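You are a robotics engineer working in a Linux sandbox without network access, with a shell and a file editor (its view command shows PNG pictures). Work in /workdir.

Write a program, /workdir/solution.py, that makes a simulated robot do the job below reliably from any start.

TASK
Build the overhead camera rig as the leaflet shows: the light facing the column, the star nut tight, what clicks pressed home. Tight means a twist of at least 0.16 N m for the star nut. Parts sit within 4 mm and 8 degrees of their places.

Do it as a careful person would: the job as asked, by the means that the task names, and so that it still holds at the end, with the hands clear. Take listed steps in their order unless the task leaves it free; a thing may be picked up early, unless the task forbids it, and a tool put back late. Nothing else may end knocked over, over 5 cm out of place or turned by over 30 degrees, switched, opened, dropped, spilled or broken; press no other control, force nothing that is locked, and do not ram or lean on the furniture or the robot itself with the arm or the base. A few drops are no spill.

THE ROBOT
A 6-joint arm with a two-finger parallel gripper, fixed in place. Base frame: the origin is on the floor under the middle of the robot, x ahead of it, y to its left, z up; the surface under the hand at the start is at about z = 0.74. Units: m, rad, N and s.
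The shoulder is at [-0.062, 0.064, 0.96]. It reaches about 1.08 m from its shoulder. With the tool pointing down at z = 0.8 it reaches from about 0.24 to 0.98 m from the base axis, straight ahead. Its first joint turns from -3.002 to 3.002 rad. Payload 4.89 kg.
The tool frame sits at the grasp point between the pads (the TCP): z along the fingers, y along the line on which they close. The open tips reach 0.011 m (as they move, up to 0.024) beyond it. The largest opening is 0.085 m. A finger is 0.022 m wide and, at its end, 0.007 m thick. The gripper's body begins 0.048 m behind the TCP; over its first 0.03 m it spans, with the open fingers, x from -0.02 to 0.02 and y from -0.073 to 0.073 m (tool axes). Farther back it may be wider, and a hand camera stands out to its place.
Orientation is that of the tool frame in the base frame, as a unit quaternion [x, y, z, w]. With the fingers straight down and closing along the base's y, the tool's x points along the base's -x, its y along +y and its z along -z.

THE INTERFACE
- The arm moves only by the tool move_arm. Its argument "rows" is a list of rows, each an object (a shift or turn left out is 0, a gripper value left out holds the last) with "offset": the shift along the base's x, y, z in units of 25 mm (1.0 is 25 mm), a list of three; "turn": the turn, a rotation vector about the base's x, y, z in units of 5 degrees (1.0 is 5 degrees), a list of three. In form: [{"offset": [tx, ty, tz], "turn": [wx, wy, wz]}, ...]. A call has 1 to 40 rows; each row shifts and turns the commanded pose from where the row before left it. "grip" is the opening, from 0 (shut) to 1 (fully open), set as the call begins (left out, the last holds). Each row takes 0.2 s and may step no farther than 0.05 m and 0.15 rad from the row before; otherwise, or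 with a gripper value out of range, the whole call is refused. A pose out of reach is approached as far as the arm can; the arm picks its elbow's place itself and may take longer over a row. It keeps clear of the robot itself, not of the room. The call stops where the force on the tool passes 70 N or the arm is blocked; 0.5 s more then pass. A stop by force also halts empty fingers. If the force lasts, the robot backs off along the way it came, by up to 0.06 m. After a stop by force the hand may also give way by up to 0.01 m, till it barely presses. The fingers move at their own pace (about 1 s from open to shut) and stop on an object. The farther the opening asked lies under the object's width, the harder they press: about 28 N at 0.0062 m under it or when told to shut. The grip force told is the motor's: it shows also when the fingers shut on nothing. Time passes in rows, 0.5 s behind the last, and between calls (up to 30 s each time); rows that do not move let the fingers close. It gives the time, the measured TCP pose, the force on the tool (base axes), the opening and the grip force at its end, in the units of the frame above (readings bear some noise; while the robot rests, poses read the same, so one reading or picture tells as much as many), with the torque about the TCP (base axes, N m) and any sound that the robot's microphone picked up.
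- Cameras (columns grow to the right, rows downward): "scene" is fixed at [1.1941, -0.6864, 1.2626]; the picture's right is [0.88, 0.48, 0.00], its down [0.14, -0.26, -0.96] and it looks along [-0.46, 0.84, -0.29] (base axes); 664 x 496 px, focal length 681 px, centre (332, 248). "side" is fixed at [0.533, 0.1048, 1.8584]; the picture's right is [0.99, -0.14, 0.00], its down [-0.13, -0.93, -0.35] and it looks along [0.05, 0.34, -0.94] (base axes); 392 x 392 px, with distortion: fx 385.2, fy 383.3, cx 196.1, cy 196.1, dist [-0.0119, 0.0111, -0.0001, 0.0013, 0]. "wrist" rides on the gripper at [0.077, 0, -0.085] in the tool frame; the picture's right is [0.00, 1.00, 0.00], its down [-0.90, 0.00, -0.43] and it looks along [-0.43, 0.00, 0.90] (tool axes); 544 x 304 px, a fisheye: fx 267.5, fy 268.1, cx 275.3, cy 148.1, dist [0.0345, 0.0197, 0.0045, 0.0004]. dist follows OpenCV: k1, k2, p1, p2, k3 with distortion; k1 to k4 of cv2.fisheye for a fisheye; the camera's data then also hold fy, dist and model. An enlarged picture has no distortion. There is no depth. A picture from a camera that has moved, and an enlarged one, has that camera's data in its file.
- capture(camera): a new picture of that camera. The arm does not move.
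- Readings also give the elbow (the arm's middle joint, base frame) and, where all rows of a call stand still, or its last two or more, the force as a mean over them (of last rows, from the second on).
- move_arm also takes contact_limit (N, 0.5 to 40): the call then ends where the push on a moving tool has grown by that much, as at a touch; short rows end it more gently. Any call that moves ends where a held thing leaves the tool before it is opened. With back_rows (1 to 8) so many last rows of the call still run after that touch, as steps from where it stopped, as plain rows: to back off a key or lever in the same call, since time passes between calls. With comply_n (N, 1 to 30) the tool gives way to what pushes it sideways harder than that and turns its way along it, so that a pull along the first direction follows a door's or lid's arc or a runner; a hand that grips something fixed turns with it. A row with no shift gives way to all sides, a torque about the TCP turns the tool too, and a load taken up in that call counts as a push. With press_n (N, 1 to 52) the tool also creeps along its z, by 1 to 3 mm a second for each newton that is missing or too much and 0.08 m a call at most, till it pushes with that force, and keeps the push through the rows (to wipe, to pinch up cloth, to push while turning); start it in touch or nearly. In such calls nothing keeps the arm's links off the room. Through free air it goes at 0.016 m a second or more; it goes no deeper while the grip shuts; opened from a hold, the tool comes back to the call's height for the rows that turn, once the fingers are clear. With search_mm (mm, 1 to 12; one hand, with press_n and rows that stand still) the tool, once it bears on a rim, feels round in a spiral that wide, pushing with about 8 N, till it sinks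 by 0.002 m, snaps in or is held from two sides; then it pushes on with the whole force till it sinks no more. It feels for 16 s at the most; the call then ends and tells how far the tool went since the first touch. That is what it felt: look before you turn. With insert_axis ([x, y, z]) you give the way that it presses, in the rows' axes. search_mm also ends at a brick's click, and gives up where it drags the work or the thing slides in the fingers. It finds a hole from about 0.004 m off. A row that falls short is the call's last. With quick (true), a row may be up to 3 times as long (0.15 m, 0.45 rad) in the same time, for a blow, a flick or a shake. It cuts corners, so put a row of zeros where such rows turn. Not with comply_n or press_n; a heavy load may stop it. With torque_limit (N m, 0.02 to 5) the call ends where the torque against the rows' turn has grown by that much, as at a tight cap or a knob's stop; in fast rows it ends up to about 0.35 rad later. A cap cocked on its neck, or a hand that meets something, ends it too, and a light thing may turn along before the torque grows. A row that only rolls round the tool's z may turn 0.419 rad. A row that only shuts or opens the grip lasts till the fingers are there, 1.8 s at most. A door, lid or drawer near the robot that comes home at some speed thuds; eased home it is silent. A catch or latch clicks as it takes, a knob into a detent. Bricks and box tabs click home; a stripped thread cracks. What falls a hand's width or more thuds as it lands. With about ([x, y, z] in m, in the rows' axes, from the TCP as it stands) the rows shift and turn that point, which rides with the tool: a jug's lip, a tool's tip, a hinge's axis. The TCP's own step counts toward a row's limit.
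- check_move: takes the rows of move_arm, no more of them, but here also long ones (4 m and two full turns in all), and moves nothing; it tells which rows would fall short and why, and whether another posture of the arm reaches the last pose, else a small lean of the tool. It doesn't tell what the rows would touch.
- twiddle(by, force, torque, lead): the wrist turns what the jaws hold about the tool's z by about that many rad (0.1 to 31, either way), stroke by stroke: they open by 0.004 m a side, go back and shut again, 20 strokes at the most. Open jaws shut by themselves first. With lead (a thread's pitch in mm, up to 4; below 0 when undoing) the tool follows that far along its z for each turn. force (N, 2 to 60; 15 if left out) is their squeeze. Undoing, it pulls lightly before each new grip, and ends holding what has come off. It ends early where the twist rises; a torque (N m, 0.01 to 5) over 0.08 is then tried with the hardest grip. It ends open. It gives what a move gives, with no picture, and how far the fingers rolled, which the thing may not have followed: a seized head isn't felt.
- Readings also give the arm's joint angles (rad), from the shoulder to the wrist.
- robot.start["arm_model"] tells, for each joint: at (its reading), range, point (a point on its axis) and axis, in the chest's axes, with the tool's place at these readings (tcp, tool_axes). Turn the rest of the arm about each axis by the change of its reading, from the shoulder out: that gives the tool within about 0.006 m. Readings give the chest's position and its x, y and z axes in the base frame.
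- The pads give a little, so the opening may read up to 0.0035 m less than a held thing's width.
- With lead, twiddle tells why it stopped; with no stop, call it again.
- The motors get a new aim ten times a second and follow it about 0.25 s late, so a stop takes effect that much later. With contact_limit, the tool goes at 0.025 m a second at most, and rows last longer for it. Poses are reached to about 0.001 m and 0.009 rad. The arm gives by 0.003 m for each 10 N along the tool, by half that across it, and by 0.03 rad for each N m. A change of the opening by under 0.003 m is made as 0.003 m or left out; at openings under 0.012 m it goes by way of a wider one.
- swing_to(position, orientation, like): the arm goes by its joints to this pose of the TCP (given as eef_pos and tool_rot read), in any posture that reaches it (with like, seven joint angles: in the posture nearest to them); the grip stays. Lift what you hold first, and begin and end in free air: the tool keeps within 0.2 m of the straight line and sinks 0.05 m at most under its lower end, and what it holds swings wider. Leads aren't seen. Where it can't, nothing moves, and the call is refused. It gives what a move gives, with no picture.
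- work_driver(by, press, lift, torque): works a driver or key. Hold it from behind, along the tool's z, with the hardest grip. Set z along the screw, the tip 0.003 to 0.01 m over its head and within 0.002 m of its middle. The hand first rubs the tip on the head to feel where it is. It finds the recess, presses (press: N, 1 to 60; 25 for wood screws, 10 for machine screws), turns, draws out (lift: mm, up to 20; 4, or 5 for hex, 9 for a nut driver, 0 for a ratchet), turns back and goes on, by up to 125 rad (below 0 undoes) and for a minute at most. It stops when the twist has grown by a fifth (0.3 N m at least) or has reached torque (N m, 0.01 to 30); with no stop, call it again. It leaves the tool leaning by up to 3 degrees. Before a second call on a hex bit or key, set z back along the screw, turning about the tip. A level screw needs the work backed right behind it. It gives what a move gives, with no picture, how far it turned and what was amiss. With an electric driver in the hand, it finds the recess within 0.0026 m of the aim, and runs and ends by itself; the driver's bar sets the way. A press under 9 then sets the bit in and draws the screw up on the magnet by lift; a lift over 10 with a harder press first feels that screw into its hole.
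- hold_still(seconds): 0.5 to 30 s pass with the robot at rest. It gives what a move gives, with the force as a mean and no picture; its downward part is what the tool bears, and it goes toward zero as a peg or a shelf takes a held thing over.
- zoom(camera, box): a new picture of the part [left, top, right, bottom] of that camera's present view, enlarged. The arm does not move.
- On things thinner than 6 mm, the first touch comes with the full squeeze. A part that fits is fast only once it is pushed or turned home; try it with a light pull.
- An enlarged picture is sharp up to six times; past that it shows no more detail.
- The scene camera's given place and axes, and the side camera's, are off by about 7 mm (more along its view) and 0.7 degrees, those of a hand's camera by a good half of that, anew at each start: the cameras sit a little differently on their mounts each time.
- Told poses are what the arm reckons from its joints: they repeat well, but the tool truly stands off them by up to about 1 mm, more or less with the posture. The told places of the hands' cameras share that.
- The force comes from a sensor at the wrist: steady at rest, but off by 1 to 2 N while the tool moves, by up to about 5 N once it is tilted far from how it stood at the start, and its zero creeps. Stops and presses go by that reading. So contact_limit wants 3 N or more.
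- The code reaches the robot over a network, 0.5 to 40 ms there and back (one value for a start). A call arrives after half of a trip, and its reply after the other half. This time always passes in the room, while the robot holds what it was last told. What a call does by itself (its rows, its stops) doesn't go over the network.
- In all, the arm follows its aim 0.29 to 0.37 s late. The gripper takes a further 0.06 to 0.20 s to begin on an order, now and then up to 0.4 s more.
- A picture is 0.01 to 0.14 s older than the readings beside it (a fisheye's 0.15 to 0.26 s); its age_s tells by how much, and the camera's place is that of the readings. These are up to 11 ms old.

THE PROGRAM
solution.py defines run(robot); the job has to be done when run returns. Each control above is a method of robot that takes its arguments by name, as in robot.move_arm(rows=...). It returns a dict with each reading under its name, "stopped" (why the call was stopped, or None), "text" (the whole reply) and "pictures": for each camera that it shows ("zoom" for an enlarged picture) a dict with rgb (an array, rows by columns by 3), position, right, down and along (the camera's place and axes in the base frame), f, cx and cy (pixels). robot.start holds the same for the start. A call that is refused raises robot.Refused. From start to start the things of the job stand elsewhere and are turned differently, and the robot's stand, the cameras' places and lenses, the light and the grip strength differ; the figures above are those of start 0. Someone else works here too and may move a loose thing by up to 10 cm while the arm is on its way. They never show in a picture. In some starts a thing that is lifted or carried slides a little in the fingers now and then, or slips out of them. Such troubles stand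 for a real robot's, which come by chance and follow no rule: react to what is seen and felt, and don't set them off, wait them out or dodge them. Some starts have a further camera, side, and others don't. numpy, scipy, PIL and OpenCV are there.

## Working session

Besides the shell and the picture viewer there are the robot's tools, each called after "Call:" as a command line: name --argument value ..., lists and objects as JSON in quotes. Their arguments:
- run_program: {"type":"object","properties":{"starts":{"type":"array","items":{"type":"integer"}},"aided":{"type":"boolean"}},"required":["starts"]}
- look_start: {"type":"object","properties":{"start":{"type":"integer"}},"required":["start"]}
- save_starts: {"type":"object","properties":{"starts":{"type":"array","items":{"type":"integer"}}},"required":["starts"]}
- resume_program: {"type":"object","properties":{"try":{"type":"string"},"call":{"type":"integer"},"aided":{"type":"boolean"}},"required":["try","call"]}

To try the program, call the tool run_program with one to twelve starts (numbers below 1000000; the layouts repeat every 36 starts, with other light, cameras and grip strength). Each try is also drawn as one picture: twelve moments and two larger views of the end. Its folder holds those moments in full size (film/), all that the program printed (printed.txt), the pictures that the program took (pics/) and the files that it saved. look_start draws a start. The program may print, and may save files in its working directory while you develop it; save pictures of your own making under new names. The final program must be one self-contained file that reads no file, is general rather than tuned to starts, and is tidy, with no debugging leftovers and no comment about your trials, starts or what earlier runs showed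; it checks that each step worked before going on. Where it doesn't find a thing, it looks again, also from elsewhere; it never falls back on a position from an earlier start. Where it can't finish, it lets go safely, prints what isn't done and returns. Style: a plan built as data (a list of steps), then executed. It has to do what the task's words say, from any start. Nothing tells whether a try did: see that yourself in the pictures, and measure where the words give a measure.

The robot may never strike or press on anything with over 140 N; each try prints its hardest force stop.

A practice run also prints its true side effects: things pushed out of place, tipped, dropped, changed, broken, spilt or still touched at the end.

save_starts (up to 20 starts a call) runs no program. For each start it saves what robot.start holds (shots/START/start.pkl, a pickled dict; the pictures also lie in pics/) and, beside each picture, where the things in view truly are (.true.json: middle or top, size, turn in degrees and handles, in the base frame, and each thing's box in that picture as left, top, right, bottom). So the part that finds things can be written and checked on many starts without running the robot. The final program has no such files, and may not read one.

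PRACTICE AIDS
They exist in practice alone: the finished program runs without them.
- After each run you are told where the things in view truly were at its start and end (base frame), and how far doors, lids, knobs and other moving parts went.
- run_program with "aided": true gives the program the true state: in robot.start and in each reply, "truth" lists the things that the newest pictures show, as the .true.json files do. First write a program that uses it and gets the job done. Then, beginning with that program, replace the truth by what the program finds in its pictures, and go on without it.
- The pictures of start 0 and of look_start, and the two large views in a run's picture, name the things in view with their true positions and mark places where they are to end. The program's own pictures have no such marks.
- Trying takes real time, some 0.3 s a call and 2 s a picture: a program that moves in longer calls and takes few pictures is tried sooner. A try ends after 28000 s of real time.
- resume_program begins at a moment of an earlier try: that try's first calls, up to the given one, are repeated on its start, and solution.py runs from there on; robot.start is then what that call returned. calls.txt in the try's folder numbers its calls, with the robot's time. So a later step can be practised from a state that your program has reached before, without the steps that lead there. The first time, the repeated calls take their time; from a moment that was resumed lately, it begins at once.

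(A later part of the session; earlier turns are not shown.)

```bash
cd /workdir && cat dev/head.py dev/a_geo.py dev/b_arm.py dev/f_motion.py
```

```text
"""Builds the overhead camera rig: finds each part with the hand camera, seats it, and checks that it sits."""
import re
from collections import namedtuple
from copy import copy
from functools import cache, cached_property

import cv2
import numpy as np
from scipy.spatial.transform import Rotation


# ---------------------------------------------------------------- geometry

MM = 0.001
X, Y, Z = np.eye(3)


def unit(v):
    v = np.asarray(v, float)
    return v / (np.linalg.norm(v, axis=-1, keepdims=True) + 1e-12)


def pose(rot=None, at=(0, 0, 0)):
    """4x4 transform(s) from rotation matrices and positions."""
    rot, at = np.eye(3) if rot is None else np.asarray(rot), np.asarray(at, float)
    T = np.zeros(np.broadcast_shapes(rot.shape[:-2], at.shape[:-1]) + (4, 4))
    T[..., :3, :3], T[..., :3, 3], T[..., 3, 3] = rot, at, 1
    return T


def spin(axis, angle):
    """Rotation matrix (or matrices) about an axis."""
    vec = np.asarray(angle, float)[..., None] * np.asarray(axis, float)
    size = np.linalg.norm(vec, axis=-1)[..., None, None]
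    cross = np.cross(np.eye(3), vec[..., None, :])
    return np.eye(3) + np.sinc(size / np.pi) * cross + np.sinc(size / 2 / np.pi) ** 2 / 2 * cross @ cross


def turned(axis, degrees):
    return pose(spin(axis, np.radians(degrees)))


def shifted(T, offset):
    T = np.array(T)
    T[..., :3, 3] += offset
    return T


def inv(T):
    rot = np.swapaxes(T[..., :3, :3], -1, -2)
    return pose(rot, -np.einsum('...ij,...j->...i', rot, T[..., :3, 3]))


def carry(T, points):
    """Points (n, 3) through one transform, or through a stack of them."""
    return points @ np.swapaxes(T[..., :3, :3], -1, -2) + T[..., None, :3, 3]


def rotvec(rot):
    return Rotation.from_matrix(rot).as_rotvec()


def nudged(T, step):
    """T moved by a small step (shift, turn) given in its own axes."""
    return T @ pose(Rotation.from_rotvec(step[3:]).as_matrix(), step[:3])


def apart(A, B):
    """Distance and angle between two poses."""
    return np.linalg.norm(A[:3, 3] - B[:3, 3]), np.linalg.norm(rotvec(A[:3, :3] @ B[:3, :3].T))


def frame(z, x_hint):
    """Rotation with the given z axis and its x axis as near the hint as it can be."""
    z = unit(z)
    x = unit(x_hint - z * np.sum(z * x_hint, axis=-1, keepdims=True))
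    return np.stack(np.broadcast_arrays(x, np.cross(z, x), z), axis=-1)


def grid(xs, ys, zs):
    return np.stack(np.meshgrid(xs, ys, zs), axis=-1).reshape(-1, 3)


def ramp(values, low, high):
    return np.clip((values - low) / (high - low), 0, 1)


def angle_between(a, b):
    return np.arccos(np.clip(np.sum(unit(a) * unit(b), axis=-1), -1, 1))

# ---------------------------------------------------------------- the arm

UPPER_ARM, FOREARM, WRIST_SIDE, WRIST_STEP, HAND_LENGTH = 0.425, 0.392, 0.134, 0.100, 0.242
TOOL_AT_ZERO = np.array([[-1., 0, 0], [0, 0, 1], [0, 1, 0]])
FULL_OPENING = 0.085


def tip_reach(opening):
    """How far the finger tips stand beyond the TCP at an opening."""
    return 0.024 - 0.05715 + np.sqrt(0.05715 ** 2 - np.maximum(np.asarray(opening) / 2 - 0.0062, 0) ** 2)


def finger_balls(opening):
    """The fingers and their links as balls (x, y, z, radius) in the tool frame."""
    half, tip = opening / 2 / MM, tip_reach(opening) / MM
    balls = [(x, half + 3.5, tip - z, 3.5) for x in (-8, 0, 8) for z in (3, 9, 16, 24, 32)]
    balls += [(x, half + 9.5, tip - z, 4.5) for x in (-3.5, 3.5) for z in (10, 17, 25, 33)]
    balls += [(x, half + y, tip - z, 8) for x in (-7, 7) for y, z in ((9, 44), (25, 51))]
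    knee, hip = np.array([half + 25, tip - 51]), np.array([55 + half * 0.28, -65 - half * 0.55])
    balls += [(x, *(knee + (hip - knee) * t), 9) for x in (-10, 10) for t in (0.35, 0.7, 1)]
    balls += [(x, 13 + (half - 4) * t, -78 + (tip + 34) * t, 8) for x in (-11, 11) for t in (0.4, 0.7)]
    balls = np.array(balls) * MM
    return np.vstack([balls, balls * (1, -1, 1, 1)])


HAND_BALLS = MM * np.array(
    [(0, y, -66, 17) for y in (-14, 0, 14)] + [(0, y, -87, 22) for y in (-40, -20, 0, 20, 40)]
    + [(0, 0, z, 41) for z in range(-125, -200, -20)] + [(0, 0, z, 52) for z in range(-210, -280, -20)]
    + [(-42, 0, z, 20) for z in (-98, -112)] + [(83, 0, -102, 23), (58, 0, -117, 12)])


class Arm:
    """Closed-form kinematics of the six joints."""

    def __init__(self, start):
        model = start['arm_model']
        self.base = np.add(start['chest position'], model['point'][0])
        self.low, self.high = np.delete(model['range'], 2, axis=0).T

    def links(self, q):
        """Tool pose, and the elbow, the two wrist points and the sideways axis."""
        q = np.asarray(q)
        heading, bend = spin(Z, q[..., 0]), q[..., 1] + q[..., 2]
        ahead, side = heading[..., 0], heading[..., 1]
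        elbow = self.base + UPPER_ARM * (np.sin(q[..., 1:2]) * ahead + np.cos(q[..., 1:2]) * Z)
        wrist = elbow + FOREARM * (np.sin(bend)[..., None] * ahead + np.cos(bend)[..., None] * Z)
        pitched = heading @ spin(Y, bend - q[..., 3])
        centre = wrist + WRIST_SIDE * side + WRIST_STEP * pitched[..., 0]
        rot = pitched @ spin(X, -q[..., 4]) @ spin(Y, q[..., 5]) @ TOOL_AT_ZERO
        return pose(rot, centre + HAND_LENGTH * rot[..., 2]), elbow, wrist, centre, side

    def tool(self, q):
        return self.links(q)[0]

    def joints(self, T, flip):
        """Joint angles for tool poses with the wrist on one side (flip = 1 or -1); NaN out of reach."""
        w = T[..., :3, 3] - HAND_LENGTH * T[..., :3, 2] - self.base
        radius = np.hypot(w[..., 0], w[..., 1])
        with np.errstate(invalid='ignore'):
            q0 = np.arctan2(w[..., 1], w[..., 0]) - np.arcsin(WRIST_SIDE / radius)
            M = spin(Z, -np.nan_to_num(q0)) @ T[..., :3, :3] @ TOOL_AT_ZERO.T
            q4 = flip * np.arccos(np.clip(M[..., 1, 1], -1, 1))
            pitch = np.arctan2(-flip * M[..., 0, 1], -flip * M[..., 2, 1])
            q5 = np.arctan2(-flip * M[..., 1, 0], flip * M[..., 1, 2])
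            out = np.sqrt(radius ** 2 - WRIST_SIDE ** 2) - WRIST_STEP * np.cos(pitch)
            up = w[..., 2] + WRIST_STEP * np.sin(pitch)
            q2 = np.arccos((out ** 2 + up ** 2 - UPPER_ARM ** 2 - FOREARM ** 2) / (2 * UPPER_ARM * FOREARM))
            q1 = np.arctan2(out, up) - np.arctan2(FOREARM * np.sin(q2), UPPER_ARM + FOREARM * np.cos(q2))
            q3 = (q1 + q2 - pitch - self.low[3] + 0.1) % (2 * np.pi) + self.low[3] - 0.1
        return np.stack([q0, q1, q2, q3, q4, q5], axis=-1)

    def slack(self, q):
        """How far a posture is from joint ends and from singular postures (rad); negative if it cannot be used."""
        ends = np.minimum(q - self.low, self.high - q).min(axis=-1) - 0.03
        straight = np.minimum(q[..., 2] - 0.25, np.abs(np.sin(q[..., 4])) - 0.25)
        return np.nan_to_num(np.minimum(ends, straight), nan=-1)

    def balls(self, q):
        """Balls (..., n, 4) that cover the forearm, the wrist and the hand's body."""
        T, elbow, wrist, centre, side = self.links(q)
        corner = wrist + WRIST_SIDE * side
        chain = [(elbow + (wrist - elbow) * t, 0.07 - 0.012 * t) for t in np.linspace(0, 1, 9)]
        chain += [(wrist + side * s, 0.058) for s in (-0.035, 0.035, 0.07, 0.1)]
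        chain += [(corner + (centre - corner) * t, 0.055) for t in (-0.3, 0.1, 0.45, 0.75)]
        centres = np.concatenate([np.stack([c for c, _ in chain], axis=-2), carry(T, HAND_BALLS[:, :3])], axis=-2)
        radii = np.r_[[r for _, r in chain], HAND_BALLS[:, 3]]
        return np.concatenate([centres, np.broadcast_to(radii[:, None], centres.shape[:-1] + (1,))], axis=-1)

# ---------------------------------------------------------------- moving

class Setback(Exception):
    """Something did not work as planned; the step may be tried again."""


Load = namedtuple('Load', 'part grip width')  # a part in the fingers, its pose in the tool frame, the opening that holds it


def finger_gap(tools, opening, world):
    balls = finger_balls(opening)
    return (world.distance(carry(tools, balls[:, :3]), 0.05) - balls[:, 3]).min(axis=-1)


def arm_gap(arm, q, world):
    """How far the arm and the hand's body keep from the world and the hand from the forearm, less a margin."""
    balls = arm.balls(q)
    gap = (world.distance(balls[..., :3], 0.11) - balls[..., 3]).min(axis=-1) - 4 * MM
    hand, forearm = balls[..., -3:, None, :], balls[..., None, :9, :]
    own = np.linalg.norm(hand[..., :3] - forearm[..., :3], axis=-1) - hand[..., 3] - forearm[..., 3]
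    return np.minimum(gap, own.min(axis=(-1, -2)) - 15 * MM)


class Hand:
    """The robot's latest readings and its moves."""

    def __init__(self, robot):
        self.robot, self.arm, self.rng = robot, Arm(robot.start), np.random.default_rng(1)
        self.load, self.clicks, self.pops = None, 0, 0
        self.note(robot.start)
        self.eye, self.idle = Eye(robot.start['pictures']['wrist'], self.tool), self.wrench

    def note(self, reply):
        self.tool = pose(Rotation.from_quat(reply['tool_rot']).as_matrix(), reply['eef_pos'])
        self.q, self.width = np.delete(reply['joint angles'], 2), reply['width']
        self.wrench = np.array([reply.get('mean force', reply['wrist_force']), reply['ft_torque']])
        self.squeeze, self.stopped = reply['gripper_force'], reply.get('stopped')
        self.listen(reply)

    def listen(self, reply):
        """Counts the joints heard letting go (pops), and those heard going home less these (clicks)."""
        heard = ' '.join(re.findall(r'heard: (.*)', reply.get('text', '')))
        self.pops += heard.count('pop')
        self.clicks += heard.count('snap') + heard.count('click') - heard.count('pop')

    @property
    def pull(self):
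        return (self.idle - self.wrench)[0, 2]

    @property
    def twist(self):
        return (self.idle - self.wrench)[1] @ self.tool[:3, 2]

    def holds_load(self):
        return self.squeeze > 2 and self.width > self.load.width / 2

    def require_load(self):
        if not self.holds_load():
            raise Setback(f'the {self.load.part.name} has left the fingers')

    def call(self, control, **arguments):
        reply = getattr(self.robot, control)(**arguments)
        self.note(reply)
        if 'mean force' in reply and self.squeeze < 2:
            self.idle = self.wrench

    def rest(self, seconds=0.5):
        self.call('hold_still', seconds=seconds)

    def grip(self, opening):
        self.call('move_arm', rows=[{}], grip=float(np.clip(opening / FULL_OPENING, 0, 1)))

    def follow(self, tools, **options):
        """Takes the tool through these poses, one row each."""
        before = np.concatenate([self.tool[None], tools[:-1]])
        shifts, turns = (tools - before)[:, :3, 3], rotvec(tools[:, :3, :3] @ before[:, :3, :3].transpose(0, 2, 1))
        self.call('move_arm', rows=[{'offset': (shift / 0.025).tolist(), 'turn': (np.degrees(turn) / 5).tolist()}
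                                    for shift, turn in zip(shifts, turns)], **options)

    def slide(self, goal, speed=0.1, **options):
        """Takes the tool straight to a pose."""
        shift, turn = goal[:3, 3] - self.tool[:3, 3], rotvec(goal[:3, :3] @ self.tool[:3, :3].T)
        count = int(np.clip(np.ceil(max(np.linalg.norm(shift) / (0.2 * speed), np.linalg.norm(turn) / 0.08)), 1, 40))
        shares = np.arange(1, count + 1) / count
        self.follow(pose(spin(turn, shares) @ self.tool[:3, :3], self.tool[:3, 3] + shares[:, None] * shift), **options)

    def withdraw(self, distance):
        self.slide(shifted(self.tool, -distance * self.tool[:3, 2]), 0.06)

    def spread(self, world):
        """Opens the fingers as far as there is room."""
        openings = np.linspace(self.width, FULL_OPENING, 6)
        gaps = np.array([finger_gap(self.tool, opening, world) for opening in openings])
        self.grip(openings[np.minimum.accumulate(gaps) >= min(gaps[0], 3 * MM)][-1])

    def roll(self, angle, pace=0.13, advance=0, **options):
        """Turns the tool about its own axis, by `pace` a row, while it advances along it."""
        shares = np.linspace(0, 1, int(np.clip(np.ceil(abs(angle) / pace), 1, 40)) + 1)[1:]
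        self.follow(self.tool @ pose(spin(Z, shares * angle), np.outer(shares, advance * Z)), **options)

    def bear(self, way, force, rows=4, **options):
        self.call('move_arm', rows=[{}] * rows, press_n=float(force), insert_axis=way.tolist(), **options)

    def push(self, way, most, enough):
        """Presses along a way, harder and harder, until that is enough or the tool slides on; then eases off."""
        for force in np.append(np.arange(6, most - 1, 4), most):
            before = self.tool[:3, 3]
            self.bear(way, force)
            if enough() or (force > 16 and (self.tool[:3, 3] - before) @ way > 4 * MM):
                break
        self.bear(way, 1, rows=8)

    def tug(self, limit):
        """Pulls upward with up to this force: True if what the fingers hold stays, False if it comes along."""
        start = self.tool[2, 3]
        for _ in range(24):
            self.follow(np.array([shifted(self.tool, MM * Z)] * 3))
            if self.pull > limit:
                self.bear(-Z, 1, rows=8)
                return True
            if self.tool[2, 3] - start > 3 * MM:
                break
        return False

    def settle_at(self, goal):
        """Brings the tool to a nearby pose, closely."""
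        for _ in range(2):
            distance, angle = apart(self.tool, goal)
            if distance > 0.5 * MM or angle > 0.006:
                self.slide(goal, 0.04)

    def gap(self, q, world):
        """The least free distance of arm, fingers and load in each posture."""
        tools = self.arm.tool(q)
        gap = np.minimum(arm_gap(self.arm, q, world), finger_gap(tools, self.width, world))
        if self.load:
            gap = np.minimum(gap, world.distance(carry(tools @ self.load.grip, self.load.part.hull), 0.05).min(axis=-1))
        return gap

    def effort(self, q):
        return np.abs(q - self.q) @ (1, 1, 1, 0.6, 0.6, 0.35)

    def path_cost(self, path, world, table):
        """The cost of a way through these postures; infinite if it comes too near anything."""
        legs = [np.linspace(a, b, 3 + int(np.abs(b - a) @ (40, 40, 30, 20, 15, 8))) for a, b in zip(path, path[1:])]
        for leg in legs:
            track = self.arm.tool(leg)[:, :3, 3]
            stray = np.linalg.norm(track - np.linspace(track[0], track[-1], len(track)), axis=1).max()
            if stray > 0.16 or track[:, 2].min() < track[[0, -1], 2].min() - 0.035:
                return np.inf
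        q = np.concatenate(legs)
        track, gap = self.arm.tool(q)[:, :3, 3], self.gap(q, world)
        travel = np.r_[0, np.cumsum(np.linalg.norm(np.diff(track, axis=0), axis=1))]
        needed = np.minimum(gap[0] + 0.15 * travel, gap[-1] + 0.15 * (travel[-1] - travel)) - 3 * MM
        if (gap < np.minimum(needed, 0.02)).any():
            return np.inf
        overhang = np.maximum(-0.28 - carry(inv(table), track)[:, 1], 0).max() if self.load else 0
        return np.abs(np.diff(path, axis=0)).max(axis=1).sum() + 0.7 * len(legs) + 3 * travel[-1] + 20 * overhang

    def route(self, goal, world, table):
        """Postures that lead to the goal through free air, or None."""
        best, found = (self.path_cost([self.q, goal], world, table), [goal]), 0
        if best[0] < np.inf and not self.load:
            return best[1]
        for attempt in range(400):
            shares = [(0.5,), (0,), (1,), (0, 1), (0.15, 0.85), (0, 0.5, 1)][attempt % 6]
            wildness = min(attempt / 150, 1)
            aside = table[:3, :3] @ self.rng.uniform((-0.1 * wildness, -0.08 - 0.15 * wildness, 0), (0.1 * wildness, 0.02, 0.1 + 0.15 * wildness))
            q = self.q + np.array(shares)[:, None] * (goal - self.q)
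            q[:, 3:] += self.rng.normal(size=(len(q), 3)) * 0.4 * wildness * (attempt % 12 >= 6)
            tools = self.arm.tool(q)
            ends = self.tool[:3, 3] + np.array(shares)[:, None] * (self.arm.tool(goal)[:3, 3] - self.tool[:3, 3])
            vias = self.arm.joints(pose(tools[:, :3, :3], ends + aside), np.sign(q[:, 4]))
            if (self.arm.slack(vias) < 0).any():
                continue
            cost = self.path_cost([self.q, *vias, goal], world, table)
            best, found = min(best, (cost, [*vias, goal]), key=lambda option: option[0]), found + (cost < np.inf)
            if found >= 6 or (found and attempt > 60):
                break
        return best[1] if best[0] < np.inf else None

    def way_out(self, q, world):
        """A posture with more room, a short straight way from q; None if q has room or there is none."""
        T, gap = self.arm.tool(q), self.gap(q, world)
        if gap > 0.012:
            return None
        lengths, ways = np.linspace(0.005, 0.06, 12), np.r_[sphere_points(120)[:70], [Z, -T[:3, 2]]]
        options = self.arm.joints(pose(T[:3, :3], T[:3, 3] + ways[:, None] * lengths[:, None]), np.sign(q[4]))
        usable = (self.arm.slack(options) > 0) & (np.abs(options - q).max(axis=-1) < 0.6)
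        gaps = np.where(usable, self.gap(np.where(usable[..., None], options, q), world), -1)
        worth = np.where(np.minimum.accumulate(gaps, axis=1) > gap - 0.5 * MM, np.minimum(gaps, 0.02) - 0.08 * lengths, -1)
        return options.reshape(-1, 6)[worth.argmax()] if worth.max() > gap else None

    def travel(self, goal, world, table):
        """Goes to a posture through free air, feeling its way out of and into tight places; False if there is no way."""
        exit, entry = self.way_out(self.q, world), self.way_out(goal, world)
        if exit is not None:
            self.feel_to(self.arm.tool(exit))
        path = self.route(goal if entry is None else entry, world, table)
        if path is None or not all(self.swing(q) for q in path):
            return False
        if entry is not None:
            self.feel_to(self.arm.tool(goal))
        return True

    def feel_to(self, goal, limit=8):
        """Slides to a pose; on meeting something, backs off a little."""
        start = self.tool
        self.slide(goal, 0.025, contact_limit=limit)
        if self.stopped:
            reason = self.stopped
            self.slide(shifted(self.tool, 0.5 * (start - self.tool)[:3, 3]), 0.04)
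            raise Setback(f'the hand was stopped: {reason}')

    def swing(self, q):
        T = self.arm.tool(q)
        try:
            self.call('swing_to', position=T[:3, 3].tolist(), like=np.insert(q, 2, 0).tolist(),
                      orientation=Rotation.from_matrix(T[:3, :3]).as_quat().tolist())
        except self.robot.Refused:
            steps = np.linspace(self.q, q, 40)
            if self.arm.slack(steps).min() < 0:
                return False
            self.follow(self.arm.tool(steps[1:]))
        if self.stopped:
            raise Setback(f'the arm was stopped on its way: {self.stopped}')
        return np.abs(self.q - q).max() < 0.15

    def postures(self, tools):
        """Both wrist postures for each tool pose that can be used: the poses' indices and the joint angles."""
        q = np.concatenate([self.arm.joints(tools, flip) for flip in (1, -1)])
        usable = np.flatnonzero(self.arm.slack(q) > 0)
        return usable % len(tools), q[usable]

    def snap(self, points):
        """An enlarged picture of these points from where the hand is."""
        lens = self.eye.lens
        spots = pixels(lens, carry(inv(nudged(self.tool @ self.eye.mount, self.eye.error)), points))
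        size = np.array(lens['rgb'].shape[1::-1])
        low, high = np.clip([spots.min(axis=0), spots.max(axis=0)], 0, size)
        half = np.clip((high - low).max() / 2 + 8, 55, size[1] / 2)
        middle = np.clip((low + high) / 2, half, size - half)
        reply = self.robot.zoom(camera='wrist', box=[int(v) for v in np.r_[middle - half, middle + half]])
        self.listen(reply)
        return View(reply['pictures']['zoom'], self.eye, self.width)

    def look(self, points, distance, world, table, hiders, elevations=(35, 50, 65), unlike=()):
        """Goes where the camera sees these points, from a side unlike the given views', and takes a picture."""
        target = points.mean(axis=0)
        up, around = np.radians(np.meshgrid(elevations, np.arange(0, 360, 20))).reshape(2, -1)
        sides = np.c_[np.cos(up) * np.cos(around), np.cos(up) * np.sin(around), np.sin(up)]
        eyes = np.concatenate([target + sides * distance * far for far in (1, 1.35)])
        hiders = hiders.between(target, 0.1 + np.ptp(points, axis=0).max(), eyes)
        cost = np.array([8 * hiders.hide(points, eye).mean() for eye in eyes]) + np.repeat([0, 1.0], len(sides))
        for view in unlike:
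            cost += 6 * ramp(angle_between(eyes - target, view.camera[:3, 3] - target), 0.3 + 0.09 / distance, 0.2)
        aims = (spin(Z, np.radians(np.arange(0, 360, 20)))[:, None] @ spin(X, np.array([-0.15, 0.1]))).reshape(-1, 3, 3)
        cameras = pose(frame(target - eyes, X + 0.01 * Y)[:, None] @ aims, eyes[:, None]).reshape(-1, 4, 4)
        which, q = self.postures(cameras @ inv(self.eye.mount))
        seen = carry(inv(cameras[which]), points)
        right, down = np.abs(seen[..., 0]) / seen[..., 2], seen[..., 1] / seen[..., 2]
        lost = (np.abs(down) > 0.55) | (right > 0.6) | ((down > 0.14) & (right > self.width * 3.5 - 0.03))
        cost = cost[which // len(aims)] + 8 * lost.mean(axis=1) + self.effort(q) + 2 * ramp(self.arm.slack(q), 0.15, 0)
        order, tries = np.argsort(cost), 0
        for chunk in np.array_split(order, 1 + len(order) // 150):
            for k in chunk[self.gap(q[chunk], world) > 0.018][:3] if len(chunk) else ():
                if self.travel(q[k], world, table):
                    self.rest()
                    return self.snap(points)
                tries += 1
            if tries > 5:
                break
        return None
```

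```bash
cd /workdir && cat dev/g_bench.py dev/h_plan.py
```

```text
# ---------------------------------------------------------------- what is where

class Bench:
    """The table's frame and the latest pose of every part."""

    def __init__(self, table, base):
        self.table, self.base, self.poses, self.rig = table, base, {}, [STAND]

    def seat(self, step):
        """The pose at which the step's part belongs."""
        return self.poses[step.onto] @ pose(None, np.array(step.at) * MM)

    def at_seat(self, part, T=None):
        """Whether the part, as noted or at pose T, is in its seat or on top of it."""
        step, T = STEP_FOR[part], self.poses.get(part) if T is None else T
        if T is None or step.onto not in self.rig:
            return False
        x, y, z = part.middle(inv(self.seat(step)) @ T) - part.centre
        return np.hypot(x, y) < 0.025 and -0.02 < z < step.depth * MM + 0.02

    def room(self, margin=0):
        """Table tops; then wall, leaflet with its ledge, the neighbours' things and the pedestal, with a margin."""
        tops = (Solids.box((-2, -0.32, -0.06), (2, 0.1, 0)) + Solids.box((-2, -0.9, -0.06), (-0.485, 0, 0))
                + Solids.box((0.485, -0.9, -0.06), (2, 0, 0)))
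        around = (Solids.box((-2, 0.02, -1), (2, 1, 2)) + Solids.box((-0.24, -0.026, 0.147), (0.24, 0.1, 0.17))
                  + Solids.box((-0.235, -0.002, -0.16), (0.235, 0.05, 0.17)).at(shifted(turned(X, -6), (0, 0, 0.31)))
                  + Solids.box((-2, -0.9, 0), (-0.65, 0.1, 0.3)) + Solids.box((0.63, -0.9, 0), (2, 0.1, 0.3)))
        return (tops + around.grown(margin)).at(self.table) + Solids.box(self.base - (0.2, 0.2, 1), self.base + (0.14, 0.2, -0.14))

    def things(self, without=(), margin=0):
        """The parts as solids; the loose ones with a margin."""
        return sum((part.solids.at(T).grown(margin * (part in LOOSE and part not in self.rig))
                    for part, T in self.poses.items() if part not in without), Solids())

    def obstacles(self, *without):
        return self.room(4 * MM) + self.things(without, 1.5 * MM)

    def hiders(self, *without):
        return self.room() + sum((part.core.at(T) for part, T in self.poses.items() if part not in without), Solids())

    def floor(self, points):
        """The points set down on whatever bears the parts: table, boards or stand."""
        bearers, points = self.things(without=LOOSE), points * (1, 1, 0) + TABLE_HEIGHT * Z
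        heights = [height * (bearers.distance(points + (height - MM) * Z) < 0) for height in (8 * MM, 18 * MM)]
        return points + np.maximum(*heights)[..., None] * Z

    def feet(self, step=0.007, near=None, within=np.inf):
        """Points where something may rest."""
        points = carry(self.table, grid(np.arange(-0.62, 0.62, step), np.arange(-0.36, 0.02, step), [0]))
        return self.floor(points if near is None else points[np.linalg.norm((points - near)[:, :2], axis=1) < within])

    def free_spots(self, part, near, keep_out=Solids()):
        """Two level places, well apart and away from the table's edge, with the most room around them."""
        feet = self.floor(carry(self.table, grid(np.arange(-0.42, 0.43, 0.015), np.arange(-0.265 + part.radius, -0.07, 0.012), [0])))
        rim = self.floor(feet[:, None] + spin(Z, np.arange(12) * np.pi / 6)[..., 0] * (part.radius + 5 * MM))
        feet = feet[(np.ptp(rim[..., 2], axis=1) < MM) & (keep_out.distance(feet) > part.radius + 0.01)]
        others = np.concatenate([carry(T, other.hull) for other, T in self.poses.items() if other is not part]) - feet[:, None]
        room = np.linalg.norm(others[..., :2], axis=-1) + 2 * np.maximum(0.025 - others[..., 2], 0) + (others[..., 2] < 3 * MM)
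        room = np.minimum(room.min(axis=1), 0.02 - 0.7 * carry(inv(self.table), feet)[:, 1])
        worth, spots = np.minimum(room, 0.12) - 0.05 * np.linalg.norm(feet - near, axis=1) - (room < part.radius + 0.01), []
        while len(spots) < 2 and (worth > -0.5).any():
            spots.append(feet[worth.argmax()])
            worth[np.linalg.norm(feet - spots[-1], axis=1) < 0.12] = -1
        return spots

    def likelihood(self, part, fit):
        """A fit's quality, lessened if the part would hover, sink into something or share room with another."""
        if self.at_seat(part, fit.pose):
            return fit.quality
        hull = carry(fit.pose, part.hull)
        gap = self.hiders(part).distance(hull).min()
        shared = (self.things(without=[part, *BOARDS]).distance(hull) < 2 * MM).mean()
        usual = any(abs(fit.pose[2, :3] @ rest[2]) > 0.9 for rest in part.rests[:1])
        return fit.quality * (1 - 0.4 * ramp(abs(gap), 3 * MM, 8 * MM)) * ramp(shared, 0.6, 0.25) * (1 if usual else 0.85)

    def identify(self, parts, views, feet, rng, wrong=()):
        """Finds these parts in the views, the surest first, but not at poses known to be wrong."""
        for part in parts:
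            self.poses.pop(part, None)
        fits = [(part, fit) for part in parts for fit in search(part, views, feet, rng, self.hiders())
                if not any(part is other and part.differ(fit.pose, T)[0] < 0.012 for other, T in wrong)]
        while fits:
            scores = [self.likelihood(part, fit) for part, fit in fits]
            if max(scores) < 0.25:
                break
            found, fit = fits[np.argmax(scores)]
            self.poses[found] = found.righted(fit.pose)
            fits = [(part, fit) for part, fit in fits if part is not found]

    def move(self, base, T):
        """Notes a new pose of a part of the rig; what is built on it goes with it."""
        change, members = T @ inv(self.poses[base]), [base]
        for step in PLAN:
            if step.onto in members and step.part in self.poses and (step.part in self.rig or self.at_seat(step.part)):
                members.append(step.part)
        self.poses.update({member: change @ self.poses[member] for member in members})


# ---------------------------------------------------------------- grasps

SIDE_GAP, LIFT = 3 * MM, 0.025
Holds = namedtuple('Holds', 'poses widths backs costs')  # poses: of the tool in the part's frame; backs: lengths of the approach
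Reach = namedtuple('Reach', 'costs poses q')  # for each hold: its cost at some place, its best equal and the posture


def run_up(part, holds, widths):
    """How far the tool has to draw back from each hold for its fingers to be clear of the part."""
    points = carry(inv(holds), part.hull)
    nearest = np.where(np.abs(points[..., 0]) < 0.03, points[..., 2], 1).min(axis=-1)
    return np.clip(tip_reach(widths) - nearest + 0.016, 0.035, 0.09)


@cache
def holds_of(part):
    """The ways to hold a part, its symmetry left out."""
    groups = []
    for rank, (middle, axis, width) in enumerate(part.holds):
        width, around = width * MM, 360 // part.turns if axis is Z else 360 if part.turns == 1 else 181
        lean, sign, depth = grid(np.radians(np.arange(0, around, 15)), [1, -1], np.array([2, 6, 10, 15]) * MM).T
        z, y = spin(axis, lean) @ (-X if axis is Z else -Z), sign[:, None] * axis
        holds = pose(np.stack([np.cross(y, z), y, z], axis=-1), np.multiply(middle, MM) + z * (depth - tip_reach(width))[:, None])
        body = (part.solids.distance(carry(holds, HAND_BALLS[:, :3])) - HAND_BALLS[:, 3]).min(axis=1)
        free = (body > 5 * MM) & (finger_gap(holds, width + 4 * SIDE_GAP, part.solids) > 1.5 * MM)
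        costs = 0.3 * rank + ((depth - 15 * MM) / (10 * MM)) ** 2
        groups.append((holds[free], np.full(free.sum(), width), run_up(part, holds[free], width), costs[free]))
    return Holds(*map(np.concatenate, zip(*groups)))


def access(hand, tools, width, back, rise, world, least=0.5 * MM):
    """For each tool pose at which to take or leave something: the cost of its best posture, and that posture."""
    costs, best = np.full(len(tools), np.inf), np.zeros((len(tools), 6))
    which = np.flatnonzero(tools[:, 2, 2] < 0.1)
    usable, q = hand.postures(tools[which])
    which, opening, backward = which[usable], width + 2 * SIDE_GAP, -tools[:, :3, 2] * np.reshape(back, (-1, 1))
    gap, slack = np.ones(len(q)), np.ones(len(q))
    for share, lift, fingers in ((0, 0, opening), (0, 0, width), (1, 0, opening), (0.4, 0, opening), (0, rise, width)):
        if not len(q):
            return costs, best
        there = shifted(tools[which], share * backward[which] + lift * Z)
        posture = hand.arm.joints(there, np.sign(q[:, 4]))
        slack = np.where(np.abs(posture - q).max(axis=1) < 0.8, np.minimum(slack, hand.arm.slack(posture)), -1)
        body = arm_gap(hand.arm, np.where(slack[:, None] > 0, posture, q), world)
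        gap = np.minimum(gap, np.minimum(finger_gap(there, fingers, world), body / 2))
        keep = (gap > least) & (slack > 0)
        which, q, gap, slack = which[keep], q[keep], gap[keep], slack[keep]
    lean = angle_between(tools[which, :3, 2], -Z)
    cost = 2.5 * ramp(gap, 6 * MM, 0) ** 2 + 2 * ramp(slack, 0.25, 0) + 0.6 * lean ** 2 + 0.05 * hand.effort(q) + 0.3 * (q[:, 4] < 0)
    order = np.argsort(-cost)
    costs[which[order]], best[which[order]] = cost[order], q[order]
    return costs, best


def reach(hand, part, T, rise, world, wanted=True):
    """How well each of the part's holds, or each of the wanted ones, can be used on the part at pose T."""
    holds = holds_of(part)
    equals = part.symmetries[None] @ holds.poses[:, None]
    costs, q = np.full(equals.shape[:2], np.inf), np.zeros(equals.shape[:2] + (6,))
    for width in np.unique(holds.widths):
        group = (holds.widths == width) & wanted
        found = access(hand, T @ equals[group].reshape(-1, 4, 4), width, np.repeat(holds.backs[group], part.turns), rise, world)
        costs[group], q[group] = found[0].reshape(-1, part.turns), found[1].reshape(-1, part.turns, 6)
    best = np.arange(len(costs)), costs.argmin(axis=1)
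    return Reach(costs[best] + holds.costs / 2, equals[best], q[best])


# ---------------------------------------------------------------- the plan

# at: where the part's origin ends on the part that takes it (mm); depth: how far it goes in (mm); weight: the part's (N);
# force: the hardest push (N); lean: of that push toward the column (rad); clicks: it is heard going home; twist: N m
Step = namedtuple('Step', 'part onto at depth weight force lean clicks twist', defaults=[0, False, 0])
PLAN = [
    Step(BLACK_COLUMN, STAND, at=(-95, 0, 18), depth=26, weight=1.2, force=36, clicks=True),
    Step(SILVER_COLUMN, BLACK_COLUMN, at=(0, 0, 95), depth=21, weight=1.0, force=36, clicks=True),
    Step(BOOM, SILVER_COLUMN, at=(0, 0, 65), depth=35, weight=1.6, force=14),
    Step(NUT, SILVER_COLUMN, at=(0, 0, 85), depth=15, weight=0.2, force=36, twist=0.28),
    Step(WEIGHT, BOOM, at=(-66, 0, 14), depth=40, weight=3.9, force=10),
    Step(CAMERA, BOOM, at=(120, 0, -10.5), depth=24.5, weight=1.6, force=8),
    Step(BATTERY, CAMERA, at=(0, 0, 58.5), depth=5, weight=0.5, force=34, lean=0.36, clicks=True),
    Step(MICROPHONE, BOOM, at=(57, 0, 14), depth=13, weight=0.8, force=34, clicks=True),
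    Step(WINDSCREEN, MICROPHONE, at=(0, 0, 40), depth=20, weight=0.1, force=14),
    Step(LIGHT, STAND, at=(95, 55, 18), depth=16, weight=0.6, force=36, clicks=True),
]
STEP_FOR = {step.part: step for step in PLAN}
HOVER, PITCH, THREAD, REGRASP = 0.01, 1 * MM, 7.4 * MM, 2.0
Transfer = namedtuple('Transfer', 'cost hold width back q stopover')  # stopover: where to set the part down, if not at its seat


def seat_costs(hand, bench, step):
    """The cost of each hold for putting the step's part in place."""
    costs = reach(hand, step.part, bench.seat(step), step.depth * MM + HOVER, bench.obstacles(step.part)).costs
    return np.where(holds_of(step.part).poses[:, 2, 2] > -0.99, np.inf, costs) if step.twist else costs


def stopovers(hand, bench, part, near, keep_out=Solids()):
    """Poses in which the part may be set down, and for each the costs of the holds."""
    poses, costs, world = [], [], bench.obstacles(part)
    for spot in bench.free_spots(part, near, keep_out):
        for rest in part.rests:
            level, on_end = np.abs(rest[2]).max() > 0.99, abs(rest[2, 2]) > 0.99
            for degrees in range(0, 360 // part.turns if on_end else 360, 45) if level else ():
                poses.append(part.laid(bench.table[:3, :3] @ spin(Z, np.radians(degrees)) @ rest, spot))
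                rolls = part.turns == ROUND and not on_end
                costs.append(reach(hand, part, poses[-1], LIFT, world).costs + 0.8 * rolls)
    return poses, np.reshape(costs, (len(poses), len(holds_of(part).costs)))


def plan_transfer(hand, bench, part, final=None, keep_out=Solids(), whim=0.0):
    """How to take a part next: for its seat, given the holds' final costs, directly or by stopovers; else just to set it aside."""
    holds, T = holds_of(part), bench.poses[part]
    here = reach(hand, part, T, LIFT, bench.obstacles(part))
    first = here.costs + whim * hand.rng.random(len(here.costs))
    totals, places = [first + (np.inf if final is None else final)], [None]
    if totals[0].min() > first.min() + REGRASP + (0 if final is None else final.min()) or 2 + REGRASP < totals[0].min():
        poses, costs = stopovers(hand, bench, part, part.middle(T), keep_out)
        onward = np.zeros(len(poses))
        if final is not None and poses:
            onward = (costs + final).min(axis=1)
            hops = np.array([(costs + row).min(axis=1) for row in costs]) + REGRASP
            for _ in range(3):
                onward = np.minimum(onward, (hops + onward).min(axis=1))
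        totals, places = totals + list(first + costs + onward[:, None] + REGRASP), places + poses
    place, k = np.unravel_index(np.argmin(totals), np.shape(totals))
    return Transfer(totals[place][k], here.poses[k], holds.widths[k], holds.backs[k], here.q[k], places[place])


def plan_hold(hand, bench, part, rise=0, extra=0):
    """How to take hold of a part that stays where it is, or nearly."""
    holds, here = holds_of(part), reach(hand, part, bench.poses[part], rise, bench.obstacles(part))
    k = np.argmin(here.costs + extra)
    if (here.costs + extra)[k] == np.inf:
        raise Setback(f'there is no way to take hold of the {part.name}')
    return Transfer(here.costs[k], here.poses[k], holds.widths[k], holds.backs[k], here.q[k], None)


def awkwardness(hand, bench, stand, bound):
    """How hard the remaining steps would be with the stand at this pose; infinite once it passes the bound."""
    trial = copy(bench)
    trial.poses = {part: T for part, T in bench.poses.items() if part in bench.rig + BOARDS}
    trial.move(STAND, stand)
    steps, total = [step for step in PLAN if step.part not in bench.rig], 0
    for step in steps:
        trial.poses[step.part] = seat = trial.seat(step)
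        way = np.concatenate([carry(shifted(seat, rise * Z), step.part.hull) for rise in (0, step.depth * MM + HOVER)])
        total += 6 * ramp(bench.room().distance(way).min(), 12 * MM, 0) ** 2
    for step in steps[::-1]:
        if total < bound:
            total += max(seat_costs(hand, trial, step).min() - 1, 0)
        del trial.poses[step.part]
    return total if total < bound else np.inf


def between(A, B, shares):
    """Poses on the straight way from A to B."""
    return pose(spin(rotvec(B[:3, :3] @ A[:3, :3].T), shares) @ A[:3, :3], A[:3, 3] + np.outer(shares, B[:3, 3] - A[:3, 3]))


def plan_shift(hand, bench):
    """The least shift of the stand that leaves room to build, if one is needed: its goal, what it sweeps, the parts in its way."""
    now, table = bench.poses[STAND], bench.table
    best, shift = awkwardness(hand, bench, now, np.inf), None
    moves = grid(np.array([0, -25, 25]) * MM, np.arange(0, -0.121, -0.015), np.radians([0, -14, 14, -28, 28, -45, 45, -70, 70]))
    prices = 1.5 + 20 * np.hypot(moves[:, 0], moves[:, 1]) + 3 * np.abs(moves[:, 2])
    picks = reach(hand, STAND, now, 0, bench.obstacles(STAND)).costs
    fixed = bench.room() + bench.things(without=LOOSE + [STAND])
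    outline = STAND.points[STAND.points[:, 2] < 2 * MM][::3] + 5 * MM * Z
    for k in np.argsort(prices)[1:]:
        if prices[k] >= best:
            break
        goal = shifted(pose(spin(Z, moves[k, 2]) @ now[:3, :3], now[:3, 3]), table[:3, :3] @ (*moves[k, :2], 0))
        way = between(now, goal, np.linspace(0, 1, 9))
        gaps = fixed.distance(carry(way, outline)).min(axis=1)
        if (inv(table) @ goal)[1, 3] < -0.25 or gaps.min() < min(gaps[0] - MM, 3 * MM):
            continue
        swept = sum((STAND.solids.at(T) for T in way), Solids())
        blockers = [part for part, T in bench.poses.items()
                    if part in LOOSE and part not in bench.rig and swept.distance(carry(T, part.hull)).min() < 4 * MM]
        price = prices[k] + REGRASP * len(blockers)
        total = price + awkwardness(hand, bench, goal, best - price)
        if total < best and (picks + reach(hand, STAND, goal, 0, bench.obstacles(*bench.rig, *blockers)).costs).min() < np.inf:
            best, shift = total, (goal, swept, blockers)
    return shift
```

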